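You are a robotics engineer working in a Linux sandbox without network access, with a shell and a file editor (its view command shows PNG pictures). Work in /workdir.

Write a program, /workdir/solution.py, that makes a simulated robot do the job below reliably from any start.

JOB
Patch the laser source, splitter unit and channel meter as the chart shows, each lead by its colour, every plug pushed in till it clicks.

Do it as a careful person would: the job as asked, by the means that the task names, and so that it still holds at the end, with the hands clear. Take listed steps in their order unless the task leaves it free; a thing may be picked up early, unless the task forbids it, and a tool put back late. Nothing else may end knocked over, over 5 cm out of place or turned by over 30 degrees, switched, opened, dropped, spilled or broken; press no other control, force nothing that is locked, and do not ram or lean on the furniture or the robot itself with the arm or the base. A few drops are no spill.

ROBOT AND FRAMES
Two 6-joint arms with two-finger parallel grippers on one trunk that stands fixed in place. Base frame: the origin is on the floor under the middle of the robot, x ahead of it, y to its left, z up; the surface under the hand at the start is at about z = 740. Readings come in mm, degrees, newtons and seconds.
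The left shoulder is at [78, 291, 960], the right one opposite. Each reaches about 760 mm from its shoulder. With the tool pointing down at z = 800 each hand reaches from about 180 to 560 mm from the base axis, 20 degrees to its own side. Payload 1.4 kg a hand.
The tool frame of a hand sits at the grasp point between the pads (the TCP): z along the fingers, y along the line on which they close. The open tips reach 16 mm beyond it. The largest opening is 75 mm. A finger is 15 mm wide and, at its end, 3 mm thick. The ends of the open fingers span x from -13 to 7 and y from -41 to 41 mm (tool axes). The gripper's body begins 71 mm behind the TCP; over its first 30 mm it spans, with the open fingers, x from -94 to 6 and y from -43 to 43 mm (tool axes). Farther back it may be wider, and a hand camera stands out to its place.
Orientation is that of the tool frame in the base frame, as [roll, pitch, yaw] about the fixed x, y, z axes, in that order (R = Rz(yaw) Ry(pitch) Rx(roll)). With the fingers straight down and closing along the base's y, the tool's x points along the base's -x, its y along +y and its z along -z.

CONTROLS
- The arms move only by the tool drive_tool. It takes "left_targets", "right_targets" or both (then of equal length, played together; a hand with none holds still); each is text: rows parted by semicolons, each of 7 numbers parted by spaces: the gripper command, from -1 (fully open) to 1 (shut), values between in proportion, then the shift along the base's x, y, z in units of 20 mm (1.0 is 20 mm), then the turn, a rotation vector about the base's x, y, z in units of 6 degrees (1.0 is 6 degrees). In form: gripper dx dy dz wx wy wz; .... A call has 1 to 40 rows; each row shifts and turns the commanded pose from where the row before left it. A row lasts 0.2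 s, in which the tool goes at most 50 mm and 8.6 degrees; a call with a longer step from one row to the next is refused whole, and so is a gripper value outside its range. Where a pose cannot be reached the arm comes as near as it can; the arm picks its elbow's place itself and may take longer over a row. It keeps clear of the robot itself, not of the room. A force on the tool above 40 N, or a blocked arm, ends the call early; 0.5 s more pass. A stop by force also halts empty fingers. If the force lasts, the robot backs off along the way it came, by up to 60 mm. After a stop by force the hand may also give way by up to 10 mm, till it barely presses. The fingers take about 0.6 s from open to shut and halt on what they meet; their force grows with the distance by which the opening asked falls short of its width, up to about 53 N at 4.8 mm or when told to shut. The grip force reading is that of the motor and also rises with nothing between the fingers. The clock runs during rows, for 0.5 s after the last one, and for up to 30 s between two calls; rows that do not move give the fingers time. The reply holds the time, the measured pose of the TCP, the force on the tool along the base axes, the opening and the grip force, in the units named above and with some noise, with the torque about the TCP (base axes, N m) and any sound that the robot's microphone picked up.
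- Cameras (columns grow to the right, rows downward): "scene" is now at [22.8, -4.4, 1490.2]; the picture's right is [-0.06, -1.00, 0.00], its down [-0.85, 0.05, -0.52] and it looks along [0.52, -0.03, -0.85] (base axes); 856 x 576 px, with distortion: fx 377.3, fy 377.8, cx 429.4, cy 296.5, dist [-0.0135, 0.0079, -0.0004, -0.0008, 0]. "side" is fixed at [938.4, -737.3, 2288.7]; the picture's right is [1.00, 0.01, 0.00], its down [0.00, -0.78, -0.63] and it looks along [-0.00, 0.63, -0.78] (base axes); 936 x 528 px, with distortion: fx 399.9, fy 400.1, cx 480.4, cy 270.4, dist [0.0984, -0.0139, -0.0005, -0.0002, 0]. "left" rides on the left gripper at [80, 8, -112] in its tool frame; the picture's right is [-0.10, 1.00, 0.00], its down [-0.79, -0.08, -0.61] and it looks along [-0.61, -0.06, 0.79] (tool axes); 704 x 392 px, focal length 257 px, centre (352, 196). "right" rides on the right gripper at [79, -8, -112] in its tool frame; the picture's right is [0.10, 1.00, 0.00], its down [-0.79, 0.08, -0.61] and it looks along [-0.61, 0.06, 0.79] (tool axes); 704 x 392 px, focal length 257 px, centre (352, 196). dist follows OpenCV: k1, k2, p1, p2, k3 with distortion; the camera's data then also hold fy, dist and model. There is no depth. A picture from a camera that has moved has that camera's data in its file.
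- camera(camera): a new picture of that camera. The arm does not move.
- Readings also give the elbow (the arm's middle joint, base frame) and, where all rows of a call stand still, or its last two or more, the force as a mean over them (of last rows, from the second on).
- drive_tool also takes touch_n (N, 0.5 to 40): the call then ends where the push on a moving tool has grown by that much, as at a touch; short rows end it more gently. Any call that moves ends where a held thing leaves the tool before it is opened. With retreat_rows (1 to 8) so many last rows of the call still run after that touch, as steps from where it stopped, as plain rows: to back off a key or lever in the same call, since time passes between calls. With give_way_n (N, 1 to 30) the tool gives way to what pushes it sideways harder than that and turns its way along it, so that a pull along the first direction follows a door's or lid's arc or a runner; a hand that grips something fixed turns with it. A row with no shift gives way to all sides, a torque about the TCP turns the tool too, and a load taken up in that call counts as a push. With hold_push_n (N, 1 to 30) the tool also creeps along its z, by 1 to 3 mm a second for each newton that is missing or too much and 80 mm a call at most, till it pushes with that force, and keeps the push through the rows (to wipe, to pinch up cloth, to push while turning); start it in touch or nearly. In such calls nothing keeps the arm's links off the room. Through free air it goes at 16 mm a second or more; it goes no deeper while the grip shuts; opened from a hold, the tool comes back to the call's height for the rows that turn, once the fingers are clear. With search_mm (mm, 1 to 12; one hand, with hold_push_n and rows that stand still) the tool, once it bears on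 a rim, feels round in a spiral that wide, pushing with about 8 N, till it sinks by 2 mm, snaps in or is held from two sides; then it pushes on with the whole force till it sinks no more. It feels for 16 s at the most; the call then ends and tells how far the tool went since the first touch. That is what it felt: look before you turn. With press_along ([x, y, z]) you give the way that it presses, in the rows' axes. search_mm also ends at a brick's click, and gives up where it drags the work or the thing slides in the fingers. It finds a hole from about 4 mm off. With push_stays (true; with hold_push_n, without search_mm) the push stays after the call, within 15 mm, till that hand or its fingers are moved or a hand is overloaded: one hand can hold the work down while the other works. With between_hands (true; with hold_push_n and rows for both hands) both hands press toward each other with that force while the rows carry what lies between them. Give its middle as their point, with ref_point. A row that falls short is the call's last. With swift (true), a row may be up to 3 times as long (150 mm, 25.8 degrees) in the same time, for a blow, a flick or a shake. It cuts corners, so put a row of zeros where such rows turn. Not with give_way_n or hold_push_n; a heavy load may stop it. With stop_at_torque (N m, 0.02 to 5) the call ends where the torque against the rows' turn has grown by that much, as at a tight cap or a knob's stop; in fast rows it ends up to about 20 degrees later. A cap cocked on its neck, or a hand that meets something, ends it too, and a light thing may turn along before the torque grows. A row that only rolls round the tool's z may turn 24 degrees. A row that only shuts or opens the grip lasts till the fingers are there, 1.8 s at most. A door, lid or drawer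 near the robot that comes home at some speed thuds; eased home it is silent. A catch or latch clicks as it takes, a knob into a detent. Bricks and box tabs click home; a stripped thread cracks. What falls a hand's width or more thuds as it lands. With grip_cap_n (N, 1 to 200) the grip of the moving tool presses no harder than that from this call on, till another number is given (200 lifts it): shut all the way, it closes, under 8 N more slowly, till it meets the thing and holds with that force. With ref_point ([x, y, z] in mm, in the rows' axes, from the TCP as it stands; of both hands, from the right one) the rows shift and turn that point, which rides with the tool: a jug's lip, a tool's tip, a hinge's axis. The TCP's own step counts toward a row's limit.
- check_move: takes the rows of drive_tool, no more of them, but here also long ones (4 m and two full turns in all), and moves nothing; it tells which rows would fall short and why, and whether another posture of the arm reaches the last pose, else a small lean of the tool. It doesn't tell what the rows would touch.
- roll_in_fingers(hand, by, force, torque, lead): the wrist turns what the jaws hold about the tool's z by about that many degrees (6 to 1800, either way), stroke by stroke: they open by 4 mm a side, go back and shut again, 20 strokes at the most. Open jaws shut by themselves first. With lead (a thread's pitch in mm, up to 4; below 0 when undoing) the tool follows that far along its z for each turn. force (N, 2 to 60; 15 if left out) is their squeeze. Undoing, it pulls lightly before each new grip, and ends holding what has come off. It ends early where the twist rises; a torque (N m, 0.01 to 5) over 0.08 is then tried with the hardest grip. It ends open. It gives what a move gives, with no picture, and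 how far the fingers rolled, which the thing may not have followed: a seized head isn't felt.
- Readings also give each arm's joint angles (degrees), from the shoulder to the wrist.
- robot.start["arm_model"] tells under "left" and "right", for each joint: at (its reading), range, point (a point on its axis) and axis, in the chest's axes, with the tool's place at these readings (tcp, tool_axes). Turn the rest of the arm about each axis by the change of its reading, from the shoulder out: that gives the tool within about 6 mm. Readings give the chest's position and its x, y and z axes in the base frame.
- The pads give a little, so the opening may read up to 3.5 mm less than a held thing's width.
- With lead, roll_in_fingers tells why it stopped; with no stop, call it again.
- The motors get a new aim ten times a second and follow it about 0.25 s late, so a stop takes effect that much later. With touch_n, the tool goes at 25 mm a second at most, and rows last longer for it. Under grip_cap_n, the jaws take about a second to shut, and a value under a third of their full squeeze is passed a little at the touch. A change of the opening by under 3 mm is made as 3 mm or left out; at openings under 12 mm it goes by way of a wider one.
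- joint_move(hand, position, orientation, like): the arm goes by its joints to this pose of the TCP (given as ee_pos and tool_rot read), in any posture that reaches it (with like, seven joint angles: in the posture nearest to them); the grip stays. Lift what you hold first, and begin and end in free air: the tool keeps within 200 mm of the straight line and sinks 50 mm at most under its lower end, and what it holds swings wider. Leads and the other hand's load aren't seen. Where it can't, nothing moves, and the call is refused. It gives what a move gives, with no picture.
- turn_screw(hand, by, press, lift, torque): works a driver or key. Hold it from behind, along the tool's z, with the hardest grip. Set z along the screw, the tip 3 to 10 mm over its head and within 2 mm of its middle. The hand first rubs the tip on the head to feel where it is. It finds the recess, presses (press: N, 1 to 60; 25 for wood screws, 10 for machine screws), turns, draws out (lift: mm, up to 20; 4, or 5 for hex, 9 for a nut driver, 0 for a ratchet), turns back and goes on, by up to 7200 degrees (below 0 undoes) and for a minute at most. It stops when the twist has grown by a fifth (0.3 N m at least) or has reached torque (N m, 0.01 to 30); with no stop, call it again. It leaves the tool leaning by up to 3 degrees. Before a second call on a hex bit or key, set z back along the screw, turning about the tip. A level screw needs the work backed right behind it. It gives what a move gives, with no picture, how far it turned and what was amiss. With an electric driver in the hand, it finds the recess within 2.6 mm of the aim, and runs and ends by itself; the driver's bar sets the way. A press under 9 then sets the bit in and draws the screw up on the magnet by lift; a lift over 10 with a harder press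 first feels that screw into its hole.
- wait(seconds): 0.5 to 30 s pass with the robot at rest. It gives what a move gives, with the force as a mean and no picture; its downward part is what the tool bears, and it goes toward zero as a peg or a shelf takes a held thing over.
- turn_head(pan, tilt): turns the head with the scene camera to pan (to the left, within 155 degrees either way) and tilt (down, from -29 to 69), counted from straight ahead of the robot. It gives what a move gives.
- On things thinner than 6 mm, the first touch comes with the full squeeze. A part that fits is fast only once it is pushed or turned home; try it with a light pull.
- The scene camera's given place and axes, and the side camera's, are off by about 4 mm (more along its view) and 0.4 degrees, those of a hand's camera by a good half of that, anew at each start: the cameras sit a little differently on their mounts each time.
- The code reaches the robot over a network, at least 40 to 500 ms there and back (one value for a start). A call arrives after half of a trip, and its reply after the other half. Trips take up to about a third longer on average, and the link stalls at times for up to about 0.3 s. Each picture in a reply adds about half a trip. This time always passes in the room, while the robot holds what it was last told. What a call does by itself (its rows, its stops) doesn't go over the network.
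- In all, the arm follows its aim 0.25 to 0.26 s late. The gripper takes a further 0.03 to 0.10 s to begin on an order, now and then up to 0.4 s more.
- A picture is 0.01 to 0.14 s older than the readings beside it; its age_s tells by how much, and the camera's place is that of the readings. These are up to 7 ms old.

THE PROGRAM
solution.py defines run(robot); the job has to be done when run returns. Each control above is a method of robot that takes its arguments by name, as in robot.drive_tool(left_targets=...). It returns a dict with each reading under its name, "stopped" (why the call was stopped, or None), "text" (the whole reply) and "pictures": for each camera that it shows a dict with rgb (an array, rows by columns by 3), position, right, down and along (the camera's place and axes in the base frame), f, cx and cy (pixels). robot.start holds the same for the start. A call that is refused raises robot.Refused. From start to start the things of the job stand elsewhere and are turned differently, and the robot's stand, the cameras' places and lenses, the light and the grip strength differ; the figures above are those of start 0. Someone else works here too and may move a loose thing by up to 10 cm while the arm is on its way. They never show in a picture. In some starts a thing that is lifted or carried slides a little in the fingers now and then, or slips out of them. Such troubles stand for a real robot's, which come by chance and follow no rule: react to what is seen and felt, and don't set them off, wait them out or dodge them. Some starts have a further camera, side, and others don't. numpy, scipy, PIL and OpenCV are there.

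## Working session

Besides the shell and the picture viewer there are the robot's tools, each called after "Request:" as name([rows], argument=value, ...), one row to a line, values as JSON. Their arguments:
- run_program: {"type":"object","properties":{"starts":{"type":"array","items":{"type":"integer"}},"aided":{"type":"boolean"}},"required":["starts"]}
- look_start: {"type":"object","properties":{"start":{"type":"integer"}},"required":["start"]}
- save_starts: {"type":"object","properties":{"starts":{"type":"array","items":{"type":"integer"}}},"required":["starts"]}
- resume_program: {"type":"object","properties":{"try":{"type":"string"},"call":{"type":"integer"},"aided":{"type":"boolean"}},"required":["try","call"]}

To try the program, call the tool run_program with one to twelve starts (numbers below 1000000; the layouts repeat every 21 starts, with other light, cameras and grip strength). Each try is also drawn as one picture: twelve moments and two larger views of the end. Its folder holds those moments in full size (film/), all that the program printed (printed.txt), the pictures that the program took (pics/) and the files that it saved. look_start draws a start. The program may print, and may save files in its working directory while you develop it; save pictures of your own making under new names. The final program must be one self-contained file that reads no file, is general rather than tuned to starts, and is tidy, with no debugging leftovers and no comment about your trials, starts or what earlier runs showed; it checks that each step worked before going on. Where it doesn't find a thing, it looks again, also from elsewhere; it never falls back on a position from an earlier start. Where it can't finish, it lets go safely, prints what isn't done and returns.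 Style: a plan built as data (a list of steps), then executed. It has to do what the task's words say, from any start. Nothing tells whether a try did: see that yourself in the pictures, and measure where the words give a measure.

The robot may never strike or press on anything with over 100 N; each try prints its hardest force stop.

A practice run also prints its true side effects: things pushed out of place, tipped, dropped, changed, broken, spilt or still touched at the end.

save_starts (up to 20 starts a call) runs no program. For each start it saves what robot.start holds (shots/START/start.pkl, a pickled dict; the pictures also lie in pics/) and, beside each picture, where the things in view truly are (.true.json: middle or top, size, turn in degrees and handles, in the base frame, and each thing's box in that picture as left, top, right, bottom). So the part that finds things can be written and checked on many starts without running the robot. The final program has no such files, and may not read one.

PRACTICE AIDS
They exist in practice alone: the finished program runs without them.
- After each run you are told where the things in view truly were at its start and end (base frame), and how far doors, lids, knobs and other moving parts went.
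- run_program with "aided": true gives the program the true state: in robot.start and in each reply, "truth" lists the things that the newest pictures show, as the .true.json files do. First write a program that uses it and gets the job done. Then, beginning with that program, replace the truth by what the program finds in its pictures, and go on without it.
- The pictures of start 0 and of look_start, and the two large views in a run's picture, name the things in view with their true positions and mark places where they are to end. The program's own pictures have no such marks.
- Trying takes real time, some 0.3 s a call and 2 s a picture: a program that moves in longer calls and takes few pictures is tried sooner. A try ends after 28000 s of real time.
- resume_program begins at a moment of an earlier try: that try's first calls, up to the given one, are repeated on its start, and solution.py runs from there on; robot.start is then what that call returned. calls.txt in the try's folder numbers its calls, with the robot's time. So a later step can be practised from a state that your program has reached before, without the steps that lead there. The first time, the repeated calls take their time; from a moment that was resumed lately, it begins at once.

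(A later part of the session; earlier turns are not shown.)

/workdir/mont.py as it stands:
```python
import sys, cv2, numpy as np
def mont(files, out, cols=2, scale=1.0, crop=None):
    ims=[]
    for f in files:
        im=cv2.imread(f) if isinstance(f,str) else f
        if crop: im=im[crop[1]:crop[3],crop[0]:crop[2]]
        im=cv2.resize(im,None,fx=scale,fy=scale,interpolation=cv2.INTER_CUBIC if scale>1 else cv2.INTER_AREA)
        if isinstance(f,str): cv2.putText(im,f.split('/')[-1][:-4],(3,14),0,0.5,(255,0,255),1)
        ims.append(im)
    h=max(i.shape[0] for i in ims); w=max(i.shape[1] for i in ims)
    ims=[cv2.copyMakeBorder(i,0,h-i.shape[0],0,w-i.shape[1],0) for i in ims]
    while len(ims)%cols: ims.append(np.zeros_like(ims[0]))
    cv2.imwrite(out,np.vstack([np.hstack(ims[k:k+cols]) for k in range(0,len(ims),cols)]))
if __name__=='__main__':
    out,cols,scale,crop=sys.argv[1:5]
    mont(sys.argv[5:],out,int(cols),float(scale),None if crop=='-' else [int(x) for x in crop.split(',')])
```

View /workdir/v/a.png

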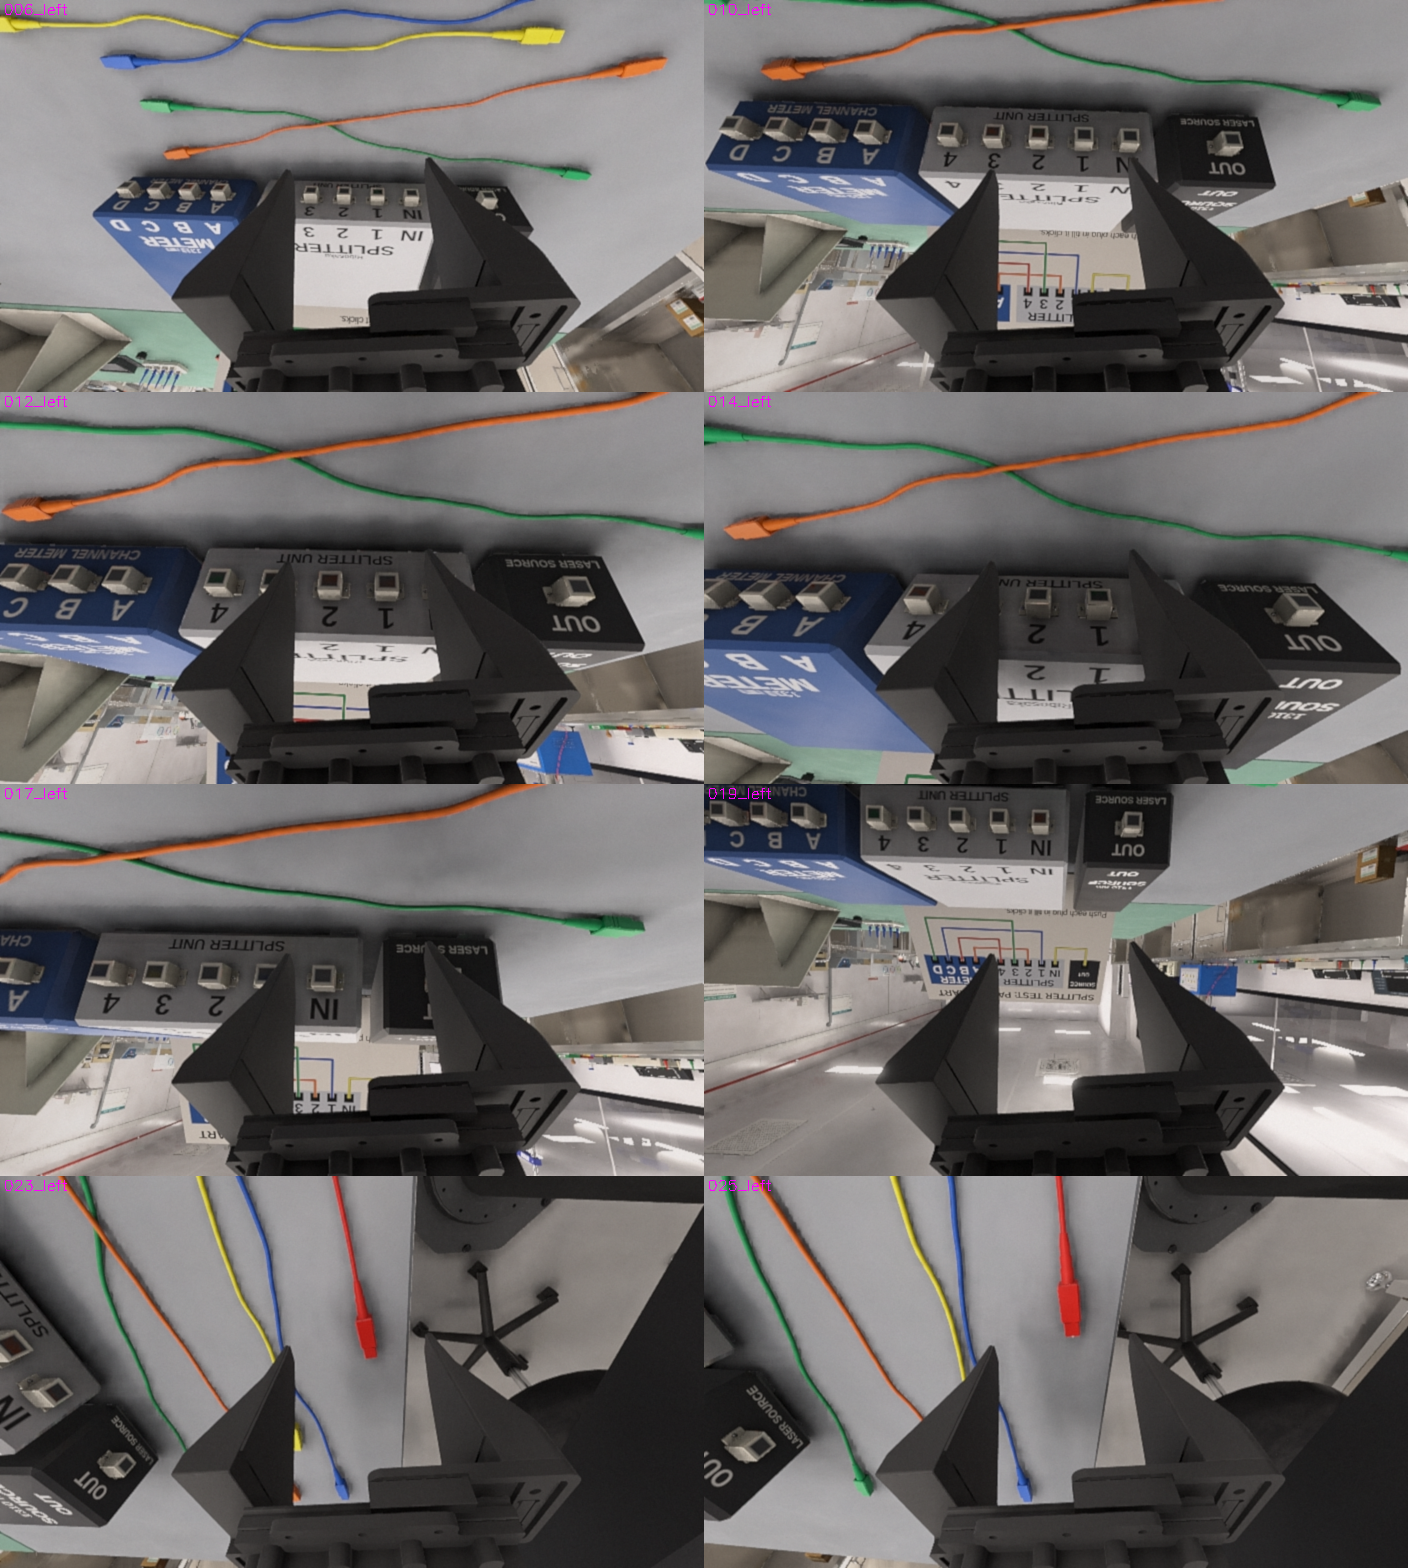

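View /workdir/v/b.png

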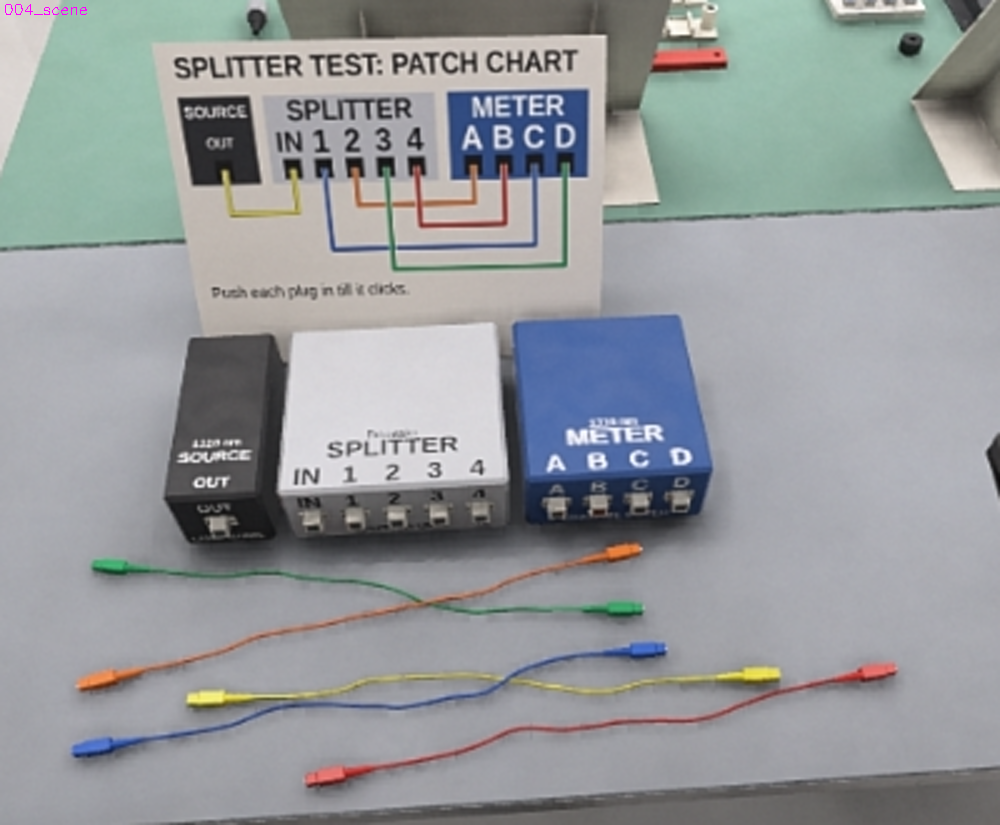

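```bash
cd /workdir; cat > lab.py <<'E'
import numpy as np, os, pickle
from scipy.spatial.transform import Rotation as Rot
np.set_printoptions(precision=2, suppress=True, linewidth=200)
def rpy(r): return Rot.from_euler('xyz', r, degrees=True).as_matrix()
DOWN = np.diag([-1.,1,-1])
def Rz(a): return Rot.from_euler('z',a,degrees=True).as_matrix()
def Ry(a): return Rot.from_euler('y',a,degrees=True).as_matrix()
def Rx(a): return Rot.from_euler('x',a,degrees=True).as_matrix()
def rv(R): return Rot.from_matrix(R).as_rotvec(degrees=True)
class Lab:
    def __init__(s, robot):
        s.robot=robot; s.r=robot.start; s.g={'left':-1,'right':-1}; s.log=[]
    def pos(s,h): return np.array(s.r[h+'_ee_pos'])
    def rot(s,h): return rpy(s.r[h+'_tool_rot'])
    def rel(s,h,d,w=(0,0,0),g=None,hold=0,step=30,n=None,quiet=False,**kw):
        d=np.array(d,float); w=np.array(w,float)
        if g is not None: s.g[h]=g
        g=s.g[h]
        if n is None: n = int(max(1, np.ceil(np.linalg.norm(d)/step), np.ceil(np.linalg.norm(w)/7)))
        row = ' '.join('%.4f' % v for v in [g, *(d/n/20), *(w/n/6)])
        rows = ';'.join([row]*n + ['%g 0 0 0 0 0 0' % g]*hold)
        p0=s.pos(h)
        s.r = r = s.robot.drive_tool(**{h+'_targets': rows},**kw)
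        if not quiet: print(h[0],'d',d,'moved',s.pos(h)-p0,'at',s.pos(h),r[h+'_tool_rot'],'F',r[h+'_ft_force'],'op',r[h+'_opening'],r['stopped'] or '')
        return r
    def move(s,h,p,R,**kw):
        return s.rel(h,np.array(p,float)-s.pos(h),rv(R@s.rot(h).T),**kw)
    def pic(s,c,tag=''):
        r=s.robot.camera(camera=c)
        s.log.append(dict(cam=c,tag=tag,pic=r['pictures'][c],truth=r.get('truth'),r={k:v for k,v in s.r.items() if k not in('pictures','truth')}))
        return r['pictures'][c]
    def save(s):
        pickle.dump(dict(log=s.log,model=s.robot.start.get('arm_model'),start={k:v for k,v in s.robot.start.items() if k!='pictures'}),open('log.pkl','wb'))
E
cat > solution.py <<'E'
import sys; sys.path.insert(0,'/workdir')
from lab import *
def run(robot):
    L=Lab(robot)
    L.move('right',[300,-300,950],DOWN)
    L.move('left',[450,120,850],Ry(-30)@DOWN)
    for i in range(2): L.rel('left',[0,0,0])
    for ax in range(3):
        for sg in (1,-1):
            for i in range(7):
                d=np.zeros(3); d[ax]=sg; L.rel('left',d)
    L.move('left',[360,235,850],Rz(90)@Ry(-25)@DOWN)
    L.move('left',[360,235,790],Rz(90)@Ry(-25)@DOWN, g=0.2); L.pic('left')
    r=L.rel('left',[0,0,-50],touch_n=6,step=5); print(r['text']); L.pic('left')
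    L.rel('left',[0,0,2])
    r=L.rel('left',[0,0,0],g=1,hold=3); L.pic('left')
    L.rel('left',[0,0,60]); L.pic('left')
    L.move('left',[380,60,850],Ry(-25)@DOWN); L.pic('left')
    L.move('right',[400,-10,900],Rz(80)@Ry(-30)@DOWN); L.pic('right')
    L.save()
E
```

```text
(no output)
```

Request:
run_program(starts=[0], aided=true)

```text
start 0: the program ran to its end; ended at 56 s after 60 calls; force stops 0; side effects: ps yellow lead a is still touched; picture: runs/004_start0/film.png
truly, at the start (base frame, mm): red test lead middle [316.0, -101.0, 742.0]; red test plug middle [286.0, 126.0, 745.0], turned 7.0 degrees; red test plug middle [345.0, -327.0, 745.0], turned -173.0 degrees; yellow test lead middle [359.0, 3.0, 742.0]; yellow test plug middle [360.0, 231.0, 745.0], turned -1.0 degrees; yellow test plug middle [350.0, -225.0, 745.0], turned 179.0 degrees; blue test lead middle [351.0, 94.0, 743.0]; blue test plug middle [324.0, 320.0, 745.0], turned 7.0 degrees; blue test plug middle [381.0, -130.0, 745.0], turned -180.0 degrees; green test lead middle [462.0, 110.0, 742.0]; green test plug middle [499.0, 335.0, 745.0], turned -9.0 degrees; green test plug middle [425.0, -115.0, 745.0], turned 176.0 degrees; orange test lead middle [435.0, 103.0, 743.0]; orange test plug middle [386.0, 327.0, 745.0], turned 12.0 degrees; orange test plug middle [482.0, -121.0, 745.0], turned -170.0 degrees
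truly, at the end (base frame, mm): red test lead middle [316.0, -101.0, 742.0]; red test plug middle [286.0, 126.0, 745.0], turned 7.0 degrees; red test plug middle [345.0, -327.0, 745.0], turned -173.0 degrees; yellow test lead middle [355.0, -19.0, 764.0]; yellow test plug middle [375.0, 51.0, 845.0], turned -85.0 degrees; yellow test plug middle [351.0, -217.0, 745.0], turned 177.0 degrees; blue test lead middle [351.0, 94.0, 743.0]; blue test plug middle [324.0, 320.0, 745.0], turned 7.0 degrees; blue test plug middle [381.0, -130.0, 745.0], turned -180.0 degrees; green test lead middle [462.0, 110.0, 742.0]; green test plug middle [499.0, 335.0, 745.0], turned -9.0 degrees; green test plug middle [425.0, -115.0, 745.0], turned 176.0 degrees; orange test lead middle [435.0, 103.0, 743.0]; orange test plug middle [386.0, 327.0, 745.0], turned 12.0 degrees; orange test plug middle [482.0, -121.0, 745.0], turned -170.0 degrees
.0 
l d [ 0.  0. -1.] moved [0.8 0.8 0.4] at [449.2 120.9 853.9] [-179.8, 29.8, -179.9] F [2.0, -0.9, 0.5] op 75.0 
l d [ 0.  0. -1.] moved [ 0.  -1.2 -0.2] at [449.2 119.7 853.7] [-179.8, 29.9, -180.0] F [0.3, 0.4, -0.5] op 75.0 
l d [ 0.  0. -1.] moved [ 0.6 -0.1 -0.5] at [449.8 119.6 853.2] [-179.6, 30.1, -179.9] F [-0.9, -0.1, 0.6] op 75.0 
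l d [ 0.  0. -1.] moved [ 0.3  0.  -0.5] at [450.1 119.6 852.7] [-179.6, 30.1, -179.9] F [0.3, -0.2, 0.9] op 75.0 
l d [-90.1 115.4  -2.7] moved [-87.7 114.9  -4.9] at [362.4 234.5 847.8] [179.7, 25.1, -90.5] F [2.4, -1.0, -1.1] op 75.0 
l d [ -2.4   0.5 -57.8] moved [ -2.8   0.3 -54.5] at [359.6 234.8 793.3] [-179.7, 24.7, -89.6] F [-0.9, 0.1, 1.5] op 30.0 
l d [  0.   0. -50.] moved [ -1.6   1.3 -36.9] at [358.  236.1 756.4] [179.9, 24.9, -89.7] F [-0.4, -0.3, 0.0] op 30.0 stopped in row 9 (left hand): the force on the tool changed by as much as was asked; the commanded pose now lies on the row's line, as far along as the tool got
time: 46.0
left_ee_pos: [358.0, 236.1, 756.4]
left_tool_rot: [179.9, 24.9, -89.7]
left_ft_force: [-0.4, -0.3, 0.0]
left_moment: [0.03, 0.01, -0.02]
left_opening: 30.0
left_finger_force: 0.1
left_joint angles: [17.4, 30.7, 0.0, 121.1, 36.4, 113.6, 109.5]
left_elbow: [208.1, 253.9, 1187.0]
right_ee_pos: [296.9, -299.1, 950.0]
right_tool_rot: [-179.5, -0.1, 180.0]
right_ft_force: [-0.3, -0.2, -0.2]
right_moment: [0.03, -0.02, -0.02]
right_opening: 75.0
right_finger_force: 0.0
right_joint angles: [0.5, 2.4, 0.0, 109.0, 68.6, 90.5, 0.5]
right_elbow: [90.9, -299.9, 1224.1]
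left joints allow a turn about the tool's z of: [240.0, 0.0]
chest position: [-0.2, 0.2, 959.8]
chest axes: [[1.0, 0.0, 0.0], [0.0, 1.0, 0.0], [0.0, 0.0, 1.0]]
head pan, tilt: [-3.7, 58.6]
stopped in row 9 (left hand): the force on the tool changed by as much as was asked; the commanded pose now lies on the row's line, as far along as the tool got
l d [0. 0. 2.] moved [-0.5 -0.3  0.3] at [357.5 235.8 756.7] [179.8, 24.9, -89.8] F [0.0, -0.2, -0.5] op 30.0 
l d [0. 0. 0.] moved [0.1 0.5 0.1] at [357.6 236.3 756.8] [179.8, 24.9, -89.8] F [-0.5, -0.3, 0.2] op 10.2 
l d [ 0.  0. 60.] moved [-1.4 -0.2 59. ] at [356.2 236.1 815.8] [179.5, 25.0, -90.0] F [0.5, 0.7, -0.6] op 10.2 
l d [  23.8 -176.1   34.2] moved [  24.1 -173.6   36.1] at [380.3  62.5 851.9] [-179.8, 24.8, -179.0] F [-3.7, 1.8, -1.0] op 10.2 
r d [103.1 289.1 -49.9] moved [ 85.6 239.1 -39.8] at [382.5 -60.  910.1] [176.8, 25.3, -114.5] F [-2.7, -1.9, -0.2] op 75.0
```

```bash
cd /workdir/runs/004_start0; head -42 printed.txt | cut -c1-90; ls pics/*.png | tail -6; cd pics;  python3 /workdir/mont.py /workdir/v/a.png 2 1 - $(ls *.png | tail -6)
```

```text
r d [  34.9 -238.5  -39.1] moved [  32.  -237.4  -38.8] at [ 297.1 -298.9  950.3] [-179.5,
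l d [ 163.2  -45.3 -167.1] moved [ 162.6  -45.2 -165.1] at [449.4 120.1 852. ] [-179.5, 29
l d [0. 0. 0.] moved [0.1 0.1 0.1] at [449.5 120.2 852.1] [-179.5, 29.9, -179.4] F [0.3, 0
l d [0. 0. 0.] moved [0. 0. 0.] at [449.5 120.2 852.1] [-179.5, 29.9, -179.4] F [-0.3, 0.6
l d [1. 0. 0.] moved [-0.6  0.3 -2.3] at [448.9 120.5 849.8] [-179.7, 29.6, -179.5] F [-0.
l d [1. 0. 0.] moved [ 0.2  0.7 -1. ] at [449.1 121.2 848.8] [-179.8, 29.4, -179.6] F [-0.
l d [1. 0. 0.] moved [ 3.4 -1.8  0.2] at [452.5 119.4 849. ] [-179.7, 29.6, -179.6] F [-1.
l d [1. 0. 0.] moved [0.  0.1 0. ] at [452.5 119.5 849. ] [-179.7, 29.7, -179.6] F [0.2, 0
l d [1. 0. 0.] moved [0.9 0.4 0.7] at [453.4 119.9 849.7] [-179.8, 29.7, -179.6] F [-1.2, 
l d [1. 0. 0.] moved [ 0.8 -0.8 -0.1] at [454.2 119.1 849.6] [-179.7, 29.8, -179.7] F [-4.
l d [1. 0. 0.] moved [ 1.9 -0.3  0.2] at [456.1 118.8 849.8] [-179.7, 29.9, -179.7] F [-1.
l d [-1.  0.  0.] moved [-0.2 -0.3  0.1] at [455.9 118.5 849.9] [-179.7, 29.9, -179.7] F [
l d [-1.  0.  0.] moved [-0.2  0.   0. ] at [455.7 118.5 849.9] [-179.7, 29.9, -179.7] F [
l d [-1.  0.  0.] moved [-1.3  0.7 -1. ] at [454.4 119.2 848.9] [-179.8, 29.7, -179.7] F [
l d [-1.  0.  0.] moved [-1.2 -0.1 -0.3] at [453.2 119.1 848.6] [-179.9, 29.6, -179.9] F [
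l d [-1.  0.  0.] moved [ 0.   0.1 -0.1] at [453.2 119.2 848.5] [-179.9, 29.6, -179.9] F [
l d [-1.  0.  0.] moved [-1.1  0.3  0.6] at [452.1 119.5 849.1] [-179.9, 29.6, -179.9] F [
l d [-1.  0.  0.] moved [-1.1  0.3  0.7] at [451.  119.8 849.8] [-179.8, 29.6, -179.9] F [
l d [0. 1. 0.] moved [-1.   2.1 -0.7] at [450.  121.9 849.1] [-179.8, 29.6, -179.8] F [3.1
l d [0. 1. 0.] moved [-0.8 -0.7 -0.6] at [449.2 121.2 848.5] [-179.9, 29.6, -179.9] F [0.3
l d [0. 1. 0.] moved [0.2 0.5 0. ] at [449.4 121.7 848.5] [-179.9, 29.6, -179.9] F [0.8, -
l d [0. 1. 0.] moved [-0.1  0.7  0.2] at [449.3 122.4 848.7] [-179.9, 29.8, -179.9] F [0.1
l d [0. 1. 0.] moved [0.  0.1 0.2] at [449.3 122.5 848.9] [-179.9, 29.8, -179.9] F [0.4, -
l d [0. 1. 0.] moved [-0.5  0.9 -0.6] at [448.8 123.4 848.3] [-179.9, 29.7, -179.9] F [0.3
l d [0. 1. 0.] moved [0.5 0.9 0.2] at [449.3 124.3 848.5] [180.0, 29.7, -179.9] F [1.2, -0
l d [ 0. -1.  0.] moved [0. 0. 0.] at [449.3 124.3 848.5] [180.0, 29.7, -179.9] F [0.9, -0
l d [ 0. -1.  0.] moved [ 0.  -0.3  0.1] at [449.3 124.  848.6] [180.0, 29.8, -179.9] F [-
l d [ 0. -1.  0.] moved [-0.7 -1.3 -0.1] at [448.6 122.7 848.5] [180.0, 29.8, 179.9] F [-0
l d [ 0. -1.  0.] moved [0.7 0.7 0.1] at [449.3 123.4 848.6] [180.0, 29.8, -180.0] F [0.3,
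l d [ 0. -1.  0.] moved [-0.8 -1.2  0.4] at [448.5 122.2 849. ] [-179.9, 29.8, -180.0] F [
l d [ 0. -1.  0.] moved [ 0.   0.1 -0.1] at [448.5 122.3 848.9] [-179.9, 29.8, -180.0] F [
l d [ 0. -1.  0.] moved [ 0.2 -1.   0.3] at [448.7 121.3 849.2] [-179.8, 29.8, 180.0] F [-
l d [0. 0. 1.] moved [ 0.  -0.1  0.1] at [448.7 121.2 849.3] [-179.8, 29.8, 180.0] F [-0.7
l d [0. 0. 1.] moved [ 0.1 -0.2  0.4] at [448.8 121.  849.7] [-179.9, 29.8, 180.0] F [-0.9
l d [0. 0. 1.] moved [0.2 0.1 1.2] at [449.  121.1 850.9] [-179.9, 29.8, 180.0] F [-0.8, 0
l d [0. 0. 1.] moved [-0.9 -0.1  0.2] at [448.1 121.  851.1] [-179.9, 29.7, 179.9] F [0.6,
l d [0. 0. 1.] moved [0.5 0.1 0.6] at [448.6 121.1 851.7] [180.0, 29.6, 179.9] F [0.8, 1.2
l d [0. 0. 1.] moved [0. 0. 0.] at [448.6 121.1 851.7] [180.0, 29.6, -180.0] F [-0.6, 0.8,
l d [0. 0. 1.] moved [-0.6 -0.1  0.8] at [448.  121.  852.5] [180.0, 29.6, 179.9] F [0.0, 
l d [ 0.  0. -1.] moved [ 0.6 -0.4  0.9] at [448.6 120.6 853.4] [-179.9, 29.7, -180.0] F [
l d [ 0.  0. -1.] moved [-0.1 -0.6  0.3] at [448.5 120.  853.7] [-179.9, 29.7, -180.0] F [
l d [ 0.  0. -1.] moved [-0.1  0.1 -0.2] at [448.4 120.1 853.5] [-179.9, 29.7, -180.0] F [
pics/056_left.png
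pics/059_left.png
pics/063_left.png
pics/065_left.png
pics/067_left.png
pics/070_right.png
```

View /workdir/v/a.png

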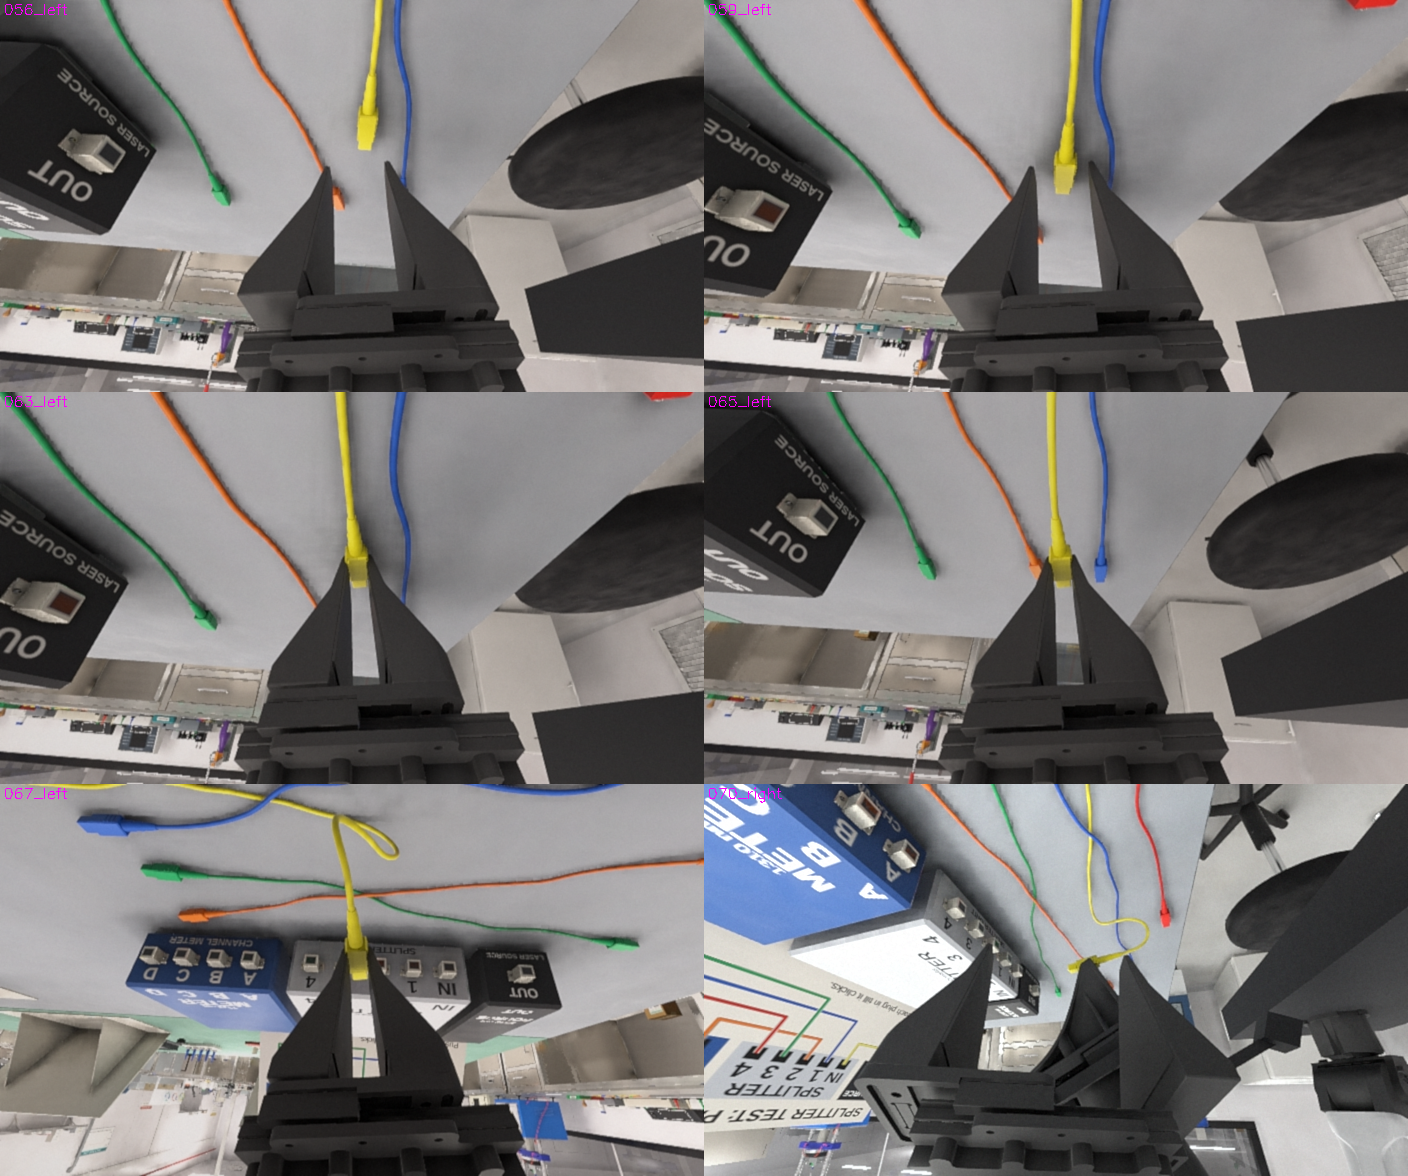

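```bash
cd /workdir/runs/004_start0/pics; python3 -c "
import sys; sys.path.insert(0,'/workdir')
from mont import *
c=lambda f,x,y,w=100,h=100: cv2.imread(f)[y:y+h,x:x+w]
mont([c('056_left.png',320,70),c('059_left.png',315,110),c('063_left.png',308,115),c('067_left.png',308,115),c('056_left.png',45,105),c('059_left.png',0,165),c('063_left.png',0,155),c('070_right.png',350,130)],'/workdir/v/a.png',4,4)"
```

```text
(no output)
```

View /workdir/v/a.png

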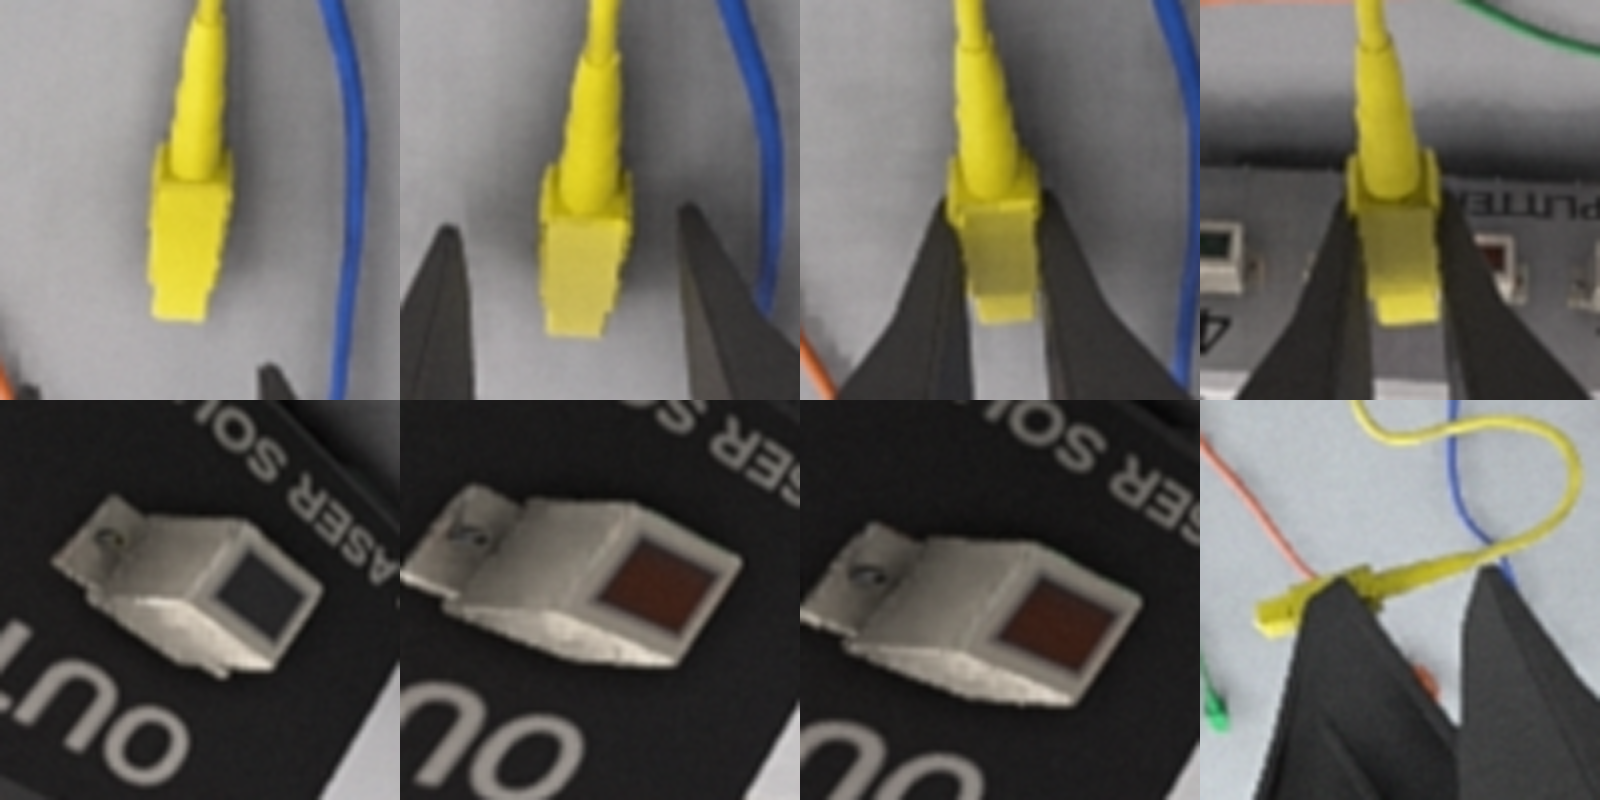

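```bash
cd /workdir; cat >> lab.py <<'E'

class Kin:
    J=[0,1,3,4,5,6]
    def __init__(s,start,h):
        m=start['arm_model'][h]; c=np.array(start['chest position'])
        s.at=np.array(m['at'])[s.J]; s.rng=np.array(m['range'])[s.J]
        s.pt=np.array(m['point'])[s.J]+c; ax=np.array(m['axis'])[s.J]; s.ax=ax/np.linalg.norm(ax,axis=1)[:,None]
        s.tcp=np.array(m['tcp'])+c; s.R0=Rot.from_matrix(np.array(m['tool_axes']).T).as_matrix()
        s.K=[np.array([[0,-a[2],a[1]],[a[2],0,-a[0]],[-a[1],a[0],0]]) for a in s.ax]
    def fk(s,q,jac=False):
        R=np.eye(3); t=np.zeros(3); P=[];A=[]
        for j in range(6):
            P.append(R@s.pt[j]+t); A.append(R@s.ax[j])
            a=np.radians(q[j]-s.at[j]); K=s.K[j]; Q=np.eye(3)+np.sin(a)*K+(1-np.cos(a))*K@K
            t=t+R@(s.pt[j]-Q@s.pt[j]); R=R@Q
        p=R@s.tcp+t; Rt=R@s.R0
        if not jac: return p,Rt
        A=np.array(A);P=np.array(P)
        return p,Rt,np.vstack([np.cross(A,p-P).T*np.pi/180,A.T]),P,A
    def ik(s,p,R,q=None,margin=0):
        q=np.array([0,30,100,40,90,0.] if q is None else q,float)
        for i in range(60):
            pp,RR,J,_,_=s.fk(q,True)
            e=np.r_[p-pp,3*rv(R@RR.T)]; J=J*np.array([1,1,1,3,3,3])[:,None]
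            if np.abs(e).max()<0.005: break
            d=np.linalg.solve(J.T@J+0.02*np.eye(6),J.T@e); q=q+d/max(1,np.abs(d).max()/20)
            q=np.clip(q,s.rng[:,0]+margin,s.rng[:,1]-margin)
        return q,np.abs(e).max()
CAM={'left':np.array([80,8,-112.]),'right':np.array([79,-8,-112.])}
E
cat > solution.py <<'E'
import sys; sys.path.insert(0,'/workdir')
from lab import *
def run(robot):
    L=Lab(robot); rng=np.random.default_rng(1)
    K={h:Kin(robot.start,h) for h in('left','right')}
    L.move('right',[250,-420,980],DOWN,quiet=True); L.move('left',[250,420,980],DOWN,quiet=True); L.pic('scene')
    for h,sg in(('left',1),('right',-1)):
        n=0
        while n<36:
            tgt=np.array([540,rng.uniform(-100,230),775])
            yaw=rng.uniform(-75,75) if n%3 else rng.uniform(-15,15); tilt=rng.uniform(0,40); roll=rng.uniform(-12,12)
            R=Rz(yaw)@Ry(-tilt)@Rx(roll)@DOWN
            dist=rng.uniform(70,220); 
            p=tgt-Rz(yaw*0.6)@np.array([dist,0,0])+[0,0,rng.uniform(25,110)]
            if p[0]>480 : continue
            if abs(yaw)>30 and p[2]<850 and p[0]>440: continue
            q,e=K[h].ik(p,R,margin=8)
            if e>0.1 or q[2]<25: continue
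            cur=L.pos(h)
            if cur[2]<870: L.rel(h,[-20,0,870-cur[2]],quiet=True)
            L.move(h,[p[0]-10,p[1],max(p[2],870)],R,quiet=True)
            L.move(h,p,R,hold=1); L.pic(h); n+=1
        L.rel(h,[-30,0,80],quiet=True); L.move(h,[250,420*sg,980],DOWN,quiet=True)
    L.save()
E
```

```text
(no output)
```

Request:
run_program(starts=[0,1], aided=true)

```text
start 0: the program ran to its end; ended at 312 s after 276 calls; force stops 0; side effects: none; picture: runs/005_start0/film.png
truly, at the start (base frame, mm): red test lead middle [316.0, -101.0, 742.0]; red test plug middle [286.0, 126.0, 745.0], turned 7.0 degrees; red test plug middle [345.0, -327.0, 745.0], turned -173.0 degrees; yellow test lead middle [359.0, 3.0, 742.0]; yellow test plug middle [360.0, 231.0, 745.0], turned -1.0 degrees; yellow test plug middle [350.0, -225.0, 745.0], turned 179.0 degrees; blue test lead middle [351.0, 94.0, 743.0]; blue test plug middle [324.0, 320.0, 745.0], turned 7.0 degrees; blue test plug middle [381.0, -130.0, 745.0], turned -180.0 degrees; green test lead middle [462.0, 110.0, 742.0]; green test plug middle [499.0, 335.0, 745.0], turned -9.0 degrees; green test plug middle [425.0, -115.0, 745.0], turned 176.0 degrees; orange test lead middle [435.0, 103.0, 743.0]; orange test plug middle [386.0, 327.0, 745.0], turned 12.0 degrees; orange test plug middle [482.0, -121.0, 745.0], turned -170.0 degrees
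truly, at the end (base frame, mm): red test lead middle [316.0, -101.0, 742.0]; red test plug middle [286.0, 126.0, 745.0], turned 7.0 degrees; red test plug middle [345.0, -327.0, 745.0], turned -173.0 degrees; yellow test lead middle [359.0, 3.0, 742.0]; yellow test plug middle [360.0, 231.0, 745.0], turned -1.0 degrees; yellow test plug middle [350.0, -225.0, 745.0], turned 179.0 degrees; blue test lead middle [351.0, 94.0, 743.0]; blue test plug middle [324.0, 320.0, 745.0], turned 7.0 degrees; blue test plug middle [381.0, -130.0, 745.0], turned -180.0 degrees; green test lead middle [462.0, 110.0, 742.0]; green test plug middle [499.0, 335.0, 745.0], turned -9.0 degrees; green test plug middle [425.0, -115.0, 745.0], turned 176.0 degrees; orange test lead middle [435.0, 103.0, 743.0]; orange test plug middle [386.0, 327.0, 745.0], turned 12.0 degrees; orange test plug middle [482.0, -121.0, 745.0], turned -170.0 degrees; splice deck middle [360.0, -690.0, 746.0], turned -93.0 degrees
[ 11.67  -0.21 -54.43] moved [  9.3  -0.1 -48.5] at [359.  -34.9 822.7] [178.8, 26.2, -134.9] F [0.3, -0.5, 1.7] op 75.0 
r d [  9.32  -3.12 -62.81] moved [ 12.4  -3.8 -60.1] at [389.2 -40.4 813.9] [178.8, 5.6, 163.6] F [-0.2, -1.1, -0.6] op 75.0 
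r d [ 11.94  -0.43 -56.42] moved [ 13.5   3.2 -55.4] at [343.2 136.4 819.8] [169.6, 17.1, -178.6] F [0.7, 0.4, 0.1] op 75.0 
r d [ 11.86  -6.3  -38.97] moved [ 12.7  -6.8 -34.6] at [401.2 -28.2 837.9] [-172.0, 0.5, -115.9] F [0.9, 1.4, 1.0] op 75.0 
r d [10.75  2.31 -6.76] moved [ 7.8  2.9 -4.9] at [ 376.7 -147.1  866.7] [175.0, 10.5, -110.2] F [-1.4, -0.3, -0.5] op 75.0 
r d [ 9.4  -2.28 -5.15] moved [ 8.2 -1.3 -3.3] at [375.2 123.6 870.1] [-174.7, 32.4, -173.6] F [-1.9, -3.0, 0.4] op 75.0 
r d [ 10.58  -0.35 -25.41] moved [ 11.6   0.2 -20.2] at [439.4 118.4 844. ] [-170.2, 36.5, -119.1] F [-0.9, 0.1, -0.2] op 75.0 
r d [14.48  0.27 -1.58] moved [14.5  0.7  1.1] at [432.4 -30.4 877.7] [178.6, 12.3, 129.2] F [-2.0, -0.6, -1.0] op 75.0 
r d [  8.72   1.98 -55.28] moved [  8.6   3.8 -50.5] at [338.9 -33.6 816.3] [169.6, 31.3, -177.8] F [-0.9, -0.4, 0.7] op 75.0 
r d [ 12.67   1.25 -66.09] moved [ 14.    2.7 -64.9] at [422.8 -34.9 808.6] [173.9, 10.2, 151.5] F [0.4, 0.9, 0.4] op 75.0 
r d [ 11.76  -0.69 -29.32] moved [ 11.3   2.7 -25.6] at [371.9  72.4 849.5] [-176.5, 28.8, 153.9] F [0.2, 0.8, 1.1] op 75.0 
r d [ 12.94  -0.75 -29.3 ] moved [ 14.6   0.3 -25.8] at [382.  -49.6 845.9] [-178.7, 21.6, 177.6] F [0.4, 0.0, 1.0] op 75.0 
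r d [ 12.48   3.46 -62.  ] moved [ 11.6   4.7 -61.3] at [367.5 -14.1 811.8] [177.4, 13.3, -152.0] F [-0.7, -0.9, 0.0] op 75.0 
r d [  6.16   4.31 -23.43] moved [  5.4   7.6 -22.4] at [395.6 106.9 849.9] [175.7, 28.4, -119.6] F [-1.5, -1.5, -0.6] op 75.0 
r d [ 12.91   0.31 -52.5 ] moved [ 12.4   0.8 -48.3] at [416.7 -53.5 822.4] [176.9, 12.1, -170.8] F [-0.4, 0.3, 0.2] op 75.0 
r d [  9.42   0.38 -52.31] moved [ 10.2   2.7 -48.7] at [365.8 -69.6 823.4] [180.0, 15.9, -124.3] F [0.5, 0.0, 0.5] op 75.0 
r d [ 10.79   1.06 -44.5 ] moved [  9.1   2.4 -43.7] at [387.  144.6 832.1] [-176.1, 31.3, 177.7] F [2.4, 3.0, 0.4] op 75.0 
r d [11.32 -1.94 -3.01] moved [11.7 -4.8  2. ] at [362.1 159.6 875.6] [167.9, 25.6, -168.0] F [-1.3, -2.8, -0.8] op 75.0 
r d [  9.09  -0.66 -63.5 ] moved [  8.4   1.3 -59.4] at [424.7  96.9 807.3] [177.8, 38.0, -116.4] F [1.4, 1.2, 0.1] op 75.0 
r d [ 12.89  -2.65 -54.05] moved [ 15.9  -3.4 -46.5] at [472.5 -69.6 825.6] [-179.0, 35.2, -177.5] F [-0.8, 0.0, 1.6] op 75.0

start 1: the program ran to its end; ended at 321 s after 277 calls; force stops 0; side effects: none; picture: runs/005_start1/film.png
truly, at the start (base frame, mm): red test lead middle [318.0, -38.0, 742.0]; red test plug middle [313.0, 190.0, 745.0], turned 1.0 degrees; red test plug middle [324.0, -267.0, 745.0], turned -179.0 degrees; yellow test lead middle [362.0, 82.0, 743.0]; yellow test plug middle [356.0, 309.0, 745.0], turned 0.0 degrees; yellow test plug middle [359.0, -146.0, 745.0], turned 180.0 degrees; blue test lead middle [350.0, 101.0, 742.0]; blue test plug middle [321.0, 328.0, 745.0], turned 9.0 degrees; blue test plug middle [392.0, -123.0, 745.0], turned -171.0 degrees; green test lead middle [462.0, -28.0, 742.0]; green test plug middle [494.0, 192.0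, 745.0], turned -1.0 degrees; green test plug middle [426.0, -249.0, 745.0], turned 174.0 degrees; orange test lead middle [461.0, 85.0, 743.0]; orange test plug middle [431.0, 311.0, 745.0], turned 7.0 degrees; orange test plug middle [491.0, -141.0, 745.0], turned -176.0 degrees
truly, at the end (base frame, mm): red test lead middle [318.0, -38.0, 742.0]; red test plug middle [313.0, 190.0, 745.0], turned 1.0 degrees; red test plug middle [324.0, -267.0, 745.0], turned -179.0 degrees; yellow test lead middle [362.0, 82.0, 743.0]; yellow test plug middle [356.0, 309.0, 745.0], turned 0.0 degrees; yellow test plug middle [359.0, -146.0, 745.0], turned 180.0 degrees; blue test lead middle [350.0, 101.0, 742.0]; blue test plug middle [321.0, 328.0, 745.0], turned 9.0 degrees; blue test plug middle [392.0, -123.0, 745.0], turned -171.0 degrees; green test lead middle [462.0, -28.0, 742.0]; green test plug middle [494.0, 192.0, 745.0], turned -1.0 degrees; green test plug middle [426.0, -249.0, 745.0], turned 174.0 degrees; orange test lead middle [461.0, 85.0, 743.0]; orange test plug middle [431.0, 311.0, 745.0], turned 7.0 degrees; orange test plug middle [491.0, -141.0, 745.0], turned -176.0 degrees; splice deck middle [360.0, -690.0, 746.0], turned -93.0 degrees
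12.07   1.79 -55.43] moved [ 13.3   3.3 -50.3] at [362.6 -33.5 821.9] [178.4, 26.1, -134.8] F [-1.8, 0.4, 0.4] op 75.0 
r d [ 11.12  -2.92 -62.61] moved [ 12.6  -2.1 -58.9] at [387.6 -38.9 814.9] [178.5, 5.9, 163.4] F [-0.4, 0.1, 1.1] op 75.0 
r d [ 11.44  -0.33 -56.82] moved [ 10.9   2.7 -53.1] at [341.1 135.8 822.5] [169.6, 17.4, -178.1] F [0.9, 0.3, 0.5] op 75.0 
r d [  8.16  -3.6  -39.87] moved [  8.4  -3.9 -35. ] at [400.6 -28.  838.4] [-172.0, 0.6, -116.3] F [-0.2, 0.0, -0.5] op 75.0 
r d [ 9.15  0.81 -5.36] moved [ 7.  -0.1 -3.6] at [ 377.5 -148.6  866.6] [174.9, 10.7, -110.6] F [-1.8, -0.5, 0.6] op 75.0 
r d [10.   -1.88 -7.05] moved [ 7.5 -0.1 -6. ] at [373.9 124.4 869.3] [-174.4, 32.4, -173.2] F [-1.9, -2.3, 0.1] op 75.0 
r d [ 12.28  -1.25 -32.31] moved [ 11.9  -1.2 -27.9] at [438.  117.9 843.2] [-170.5, 36.0, -119.2] F [-1.1, -1.0, 0.8] op 75.0 
r d [11.58  1.07 -2.28] moved [11.5 -0.3 -1.1] at [432.3 -32.2 876.2] [179.1, 12.2, 129.3] F [-1.2, -1.6, -0.9] op 75.0 
r d [  7.62   1.88 -54.98] moved [  6.4   4.7 -50.4] at [337.8 -32.6 816.1] [169.0, 31.8, -178.2] F [0.3, 1.1, 1.6] op 75.0 
r d [ 11.07  -0.45 -65.89] moved [ 13.4   3.1 -64.2] at [423.8 -32.8 809.1] [173.9, 10.3, 151.7] F [-0.4, 0.4, 0.7] op 75.0 
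r d [ 10.26  -0.69 -31.92] moved [  7.3   1.6 -33.6] at [369.4  71.3 844.1] [-175.6, 28.9, 153.9] F [2.9, 3.7, -0.5] op 75.0 
r d [ 10.74   0.15 -30.8 ] moved [ 11.9   0.2 -27.6] at [381.5 -50.6 845.6] [-178.9, 21.7, 177.7] F [-0.6, -0.3, 1.2] op 75.0 
r d [ 10.38   1.66 -60.9 ] moved [ 10.3   5.  -57.8] at [368.3 -12.  814.2] [177.7, 13.3, -151.5] F [-0.2, 0.3, 0.9] op 75.0 
r d [  8.76   0.31 -26.13] moved [  6.4   3.1 -25.1] at [394.  106.4 849.9] [175.8, 28.7, -119.1] F [-1.0, -1.0, -0.6] op 75.0 
r d [ 13.21  -2.99 -52.9 ] moved [ 15.3  -3.5 -46.2] at [419.3 -54.5 824.9] [176.7, 12.4, -170.6] F [0.1, 0.5, 0.8] op 75.0 
r d [ 10.62   3.18 -51.21] moved [ 11.8   6.9 -46.3] at [366.2 -68.2 824.7] [-180.0, 15.9, -123.9] F [-1.4, -0.3, 0.4] op 75.0 
r d [  9.19  -0.44 -40.  ] moved [  4.    0.8 -40.5] at [383.5 144.5 830.8] [-176.4, 31.5, 177.7] F [-3.6, -5.6, 0.4] op 75.0 
r d [11.82 -1.04 -3.91] moved [12.5 -0.3  1.8] at [362.4 163.2 876.3] [168.0, 25.8, -167.6] F [-1.9, -3.3, 0.5] op 75.0 
r d [  9.49   0.24 -61.  ] moved [  9.8  -0.5 -54.7] at [425.7  94.2 809.5] [178.4, 37.8, -116.6] F [0.1, 0.0, 0.8] op 75.0 
r d [ 12.39  -1.45 -54.15] moved [ 15.4  -0.9 -46.8] at [472.5 -68.3 825.4] [-178.7, 35.0, -177.3] F [1.9, 1.2, 0.7] op 75.0
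```

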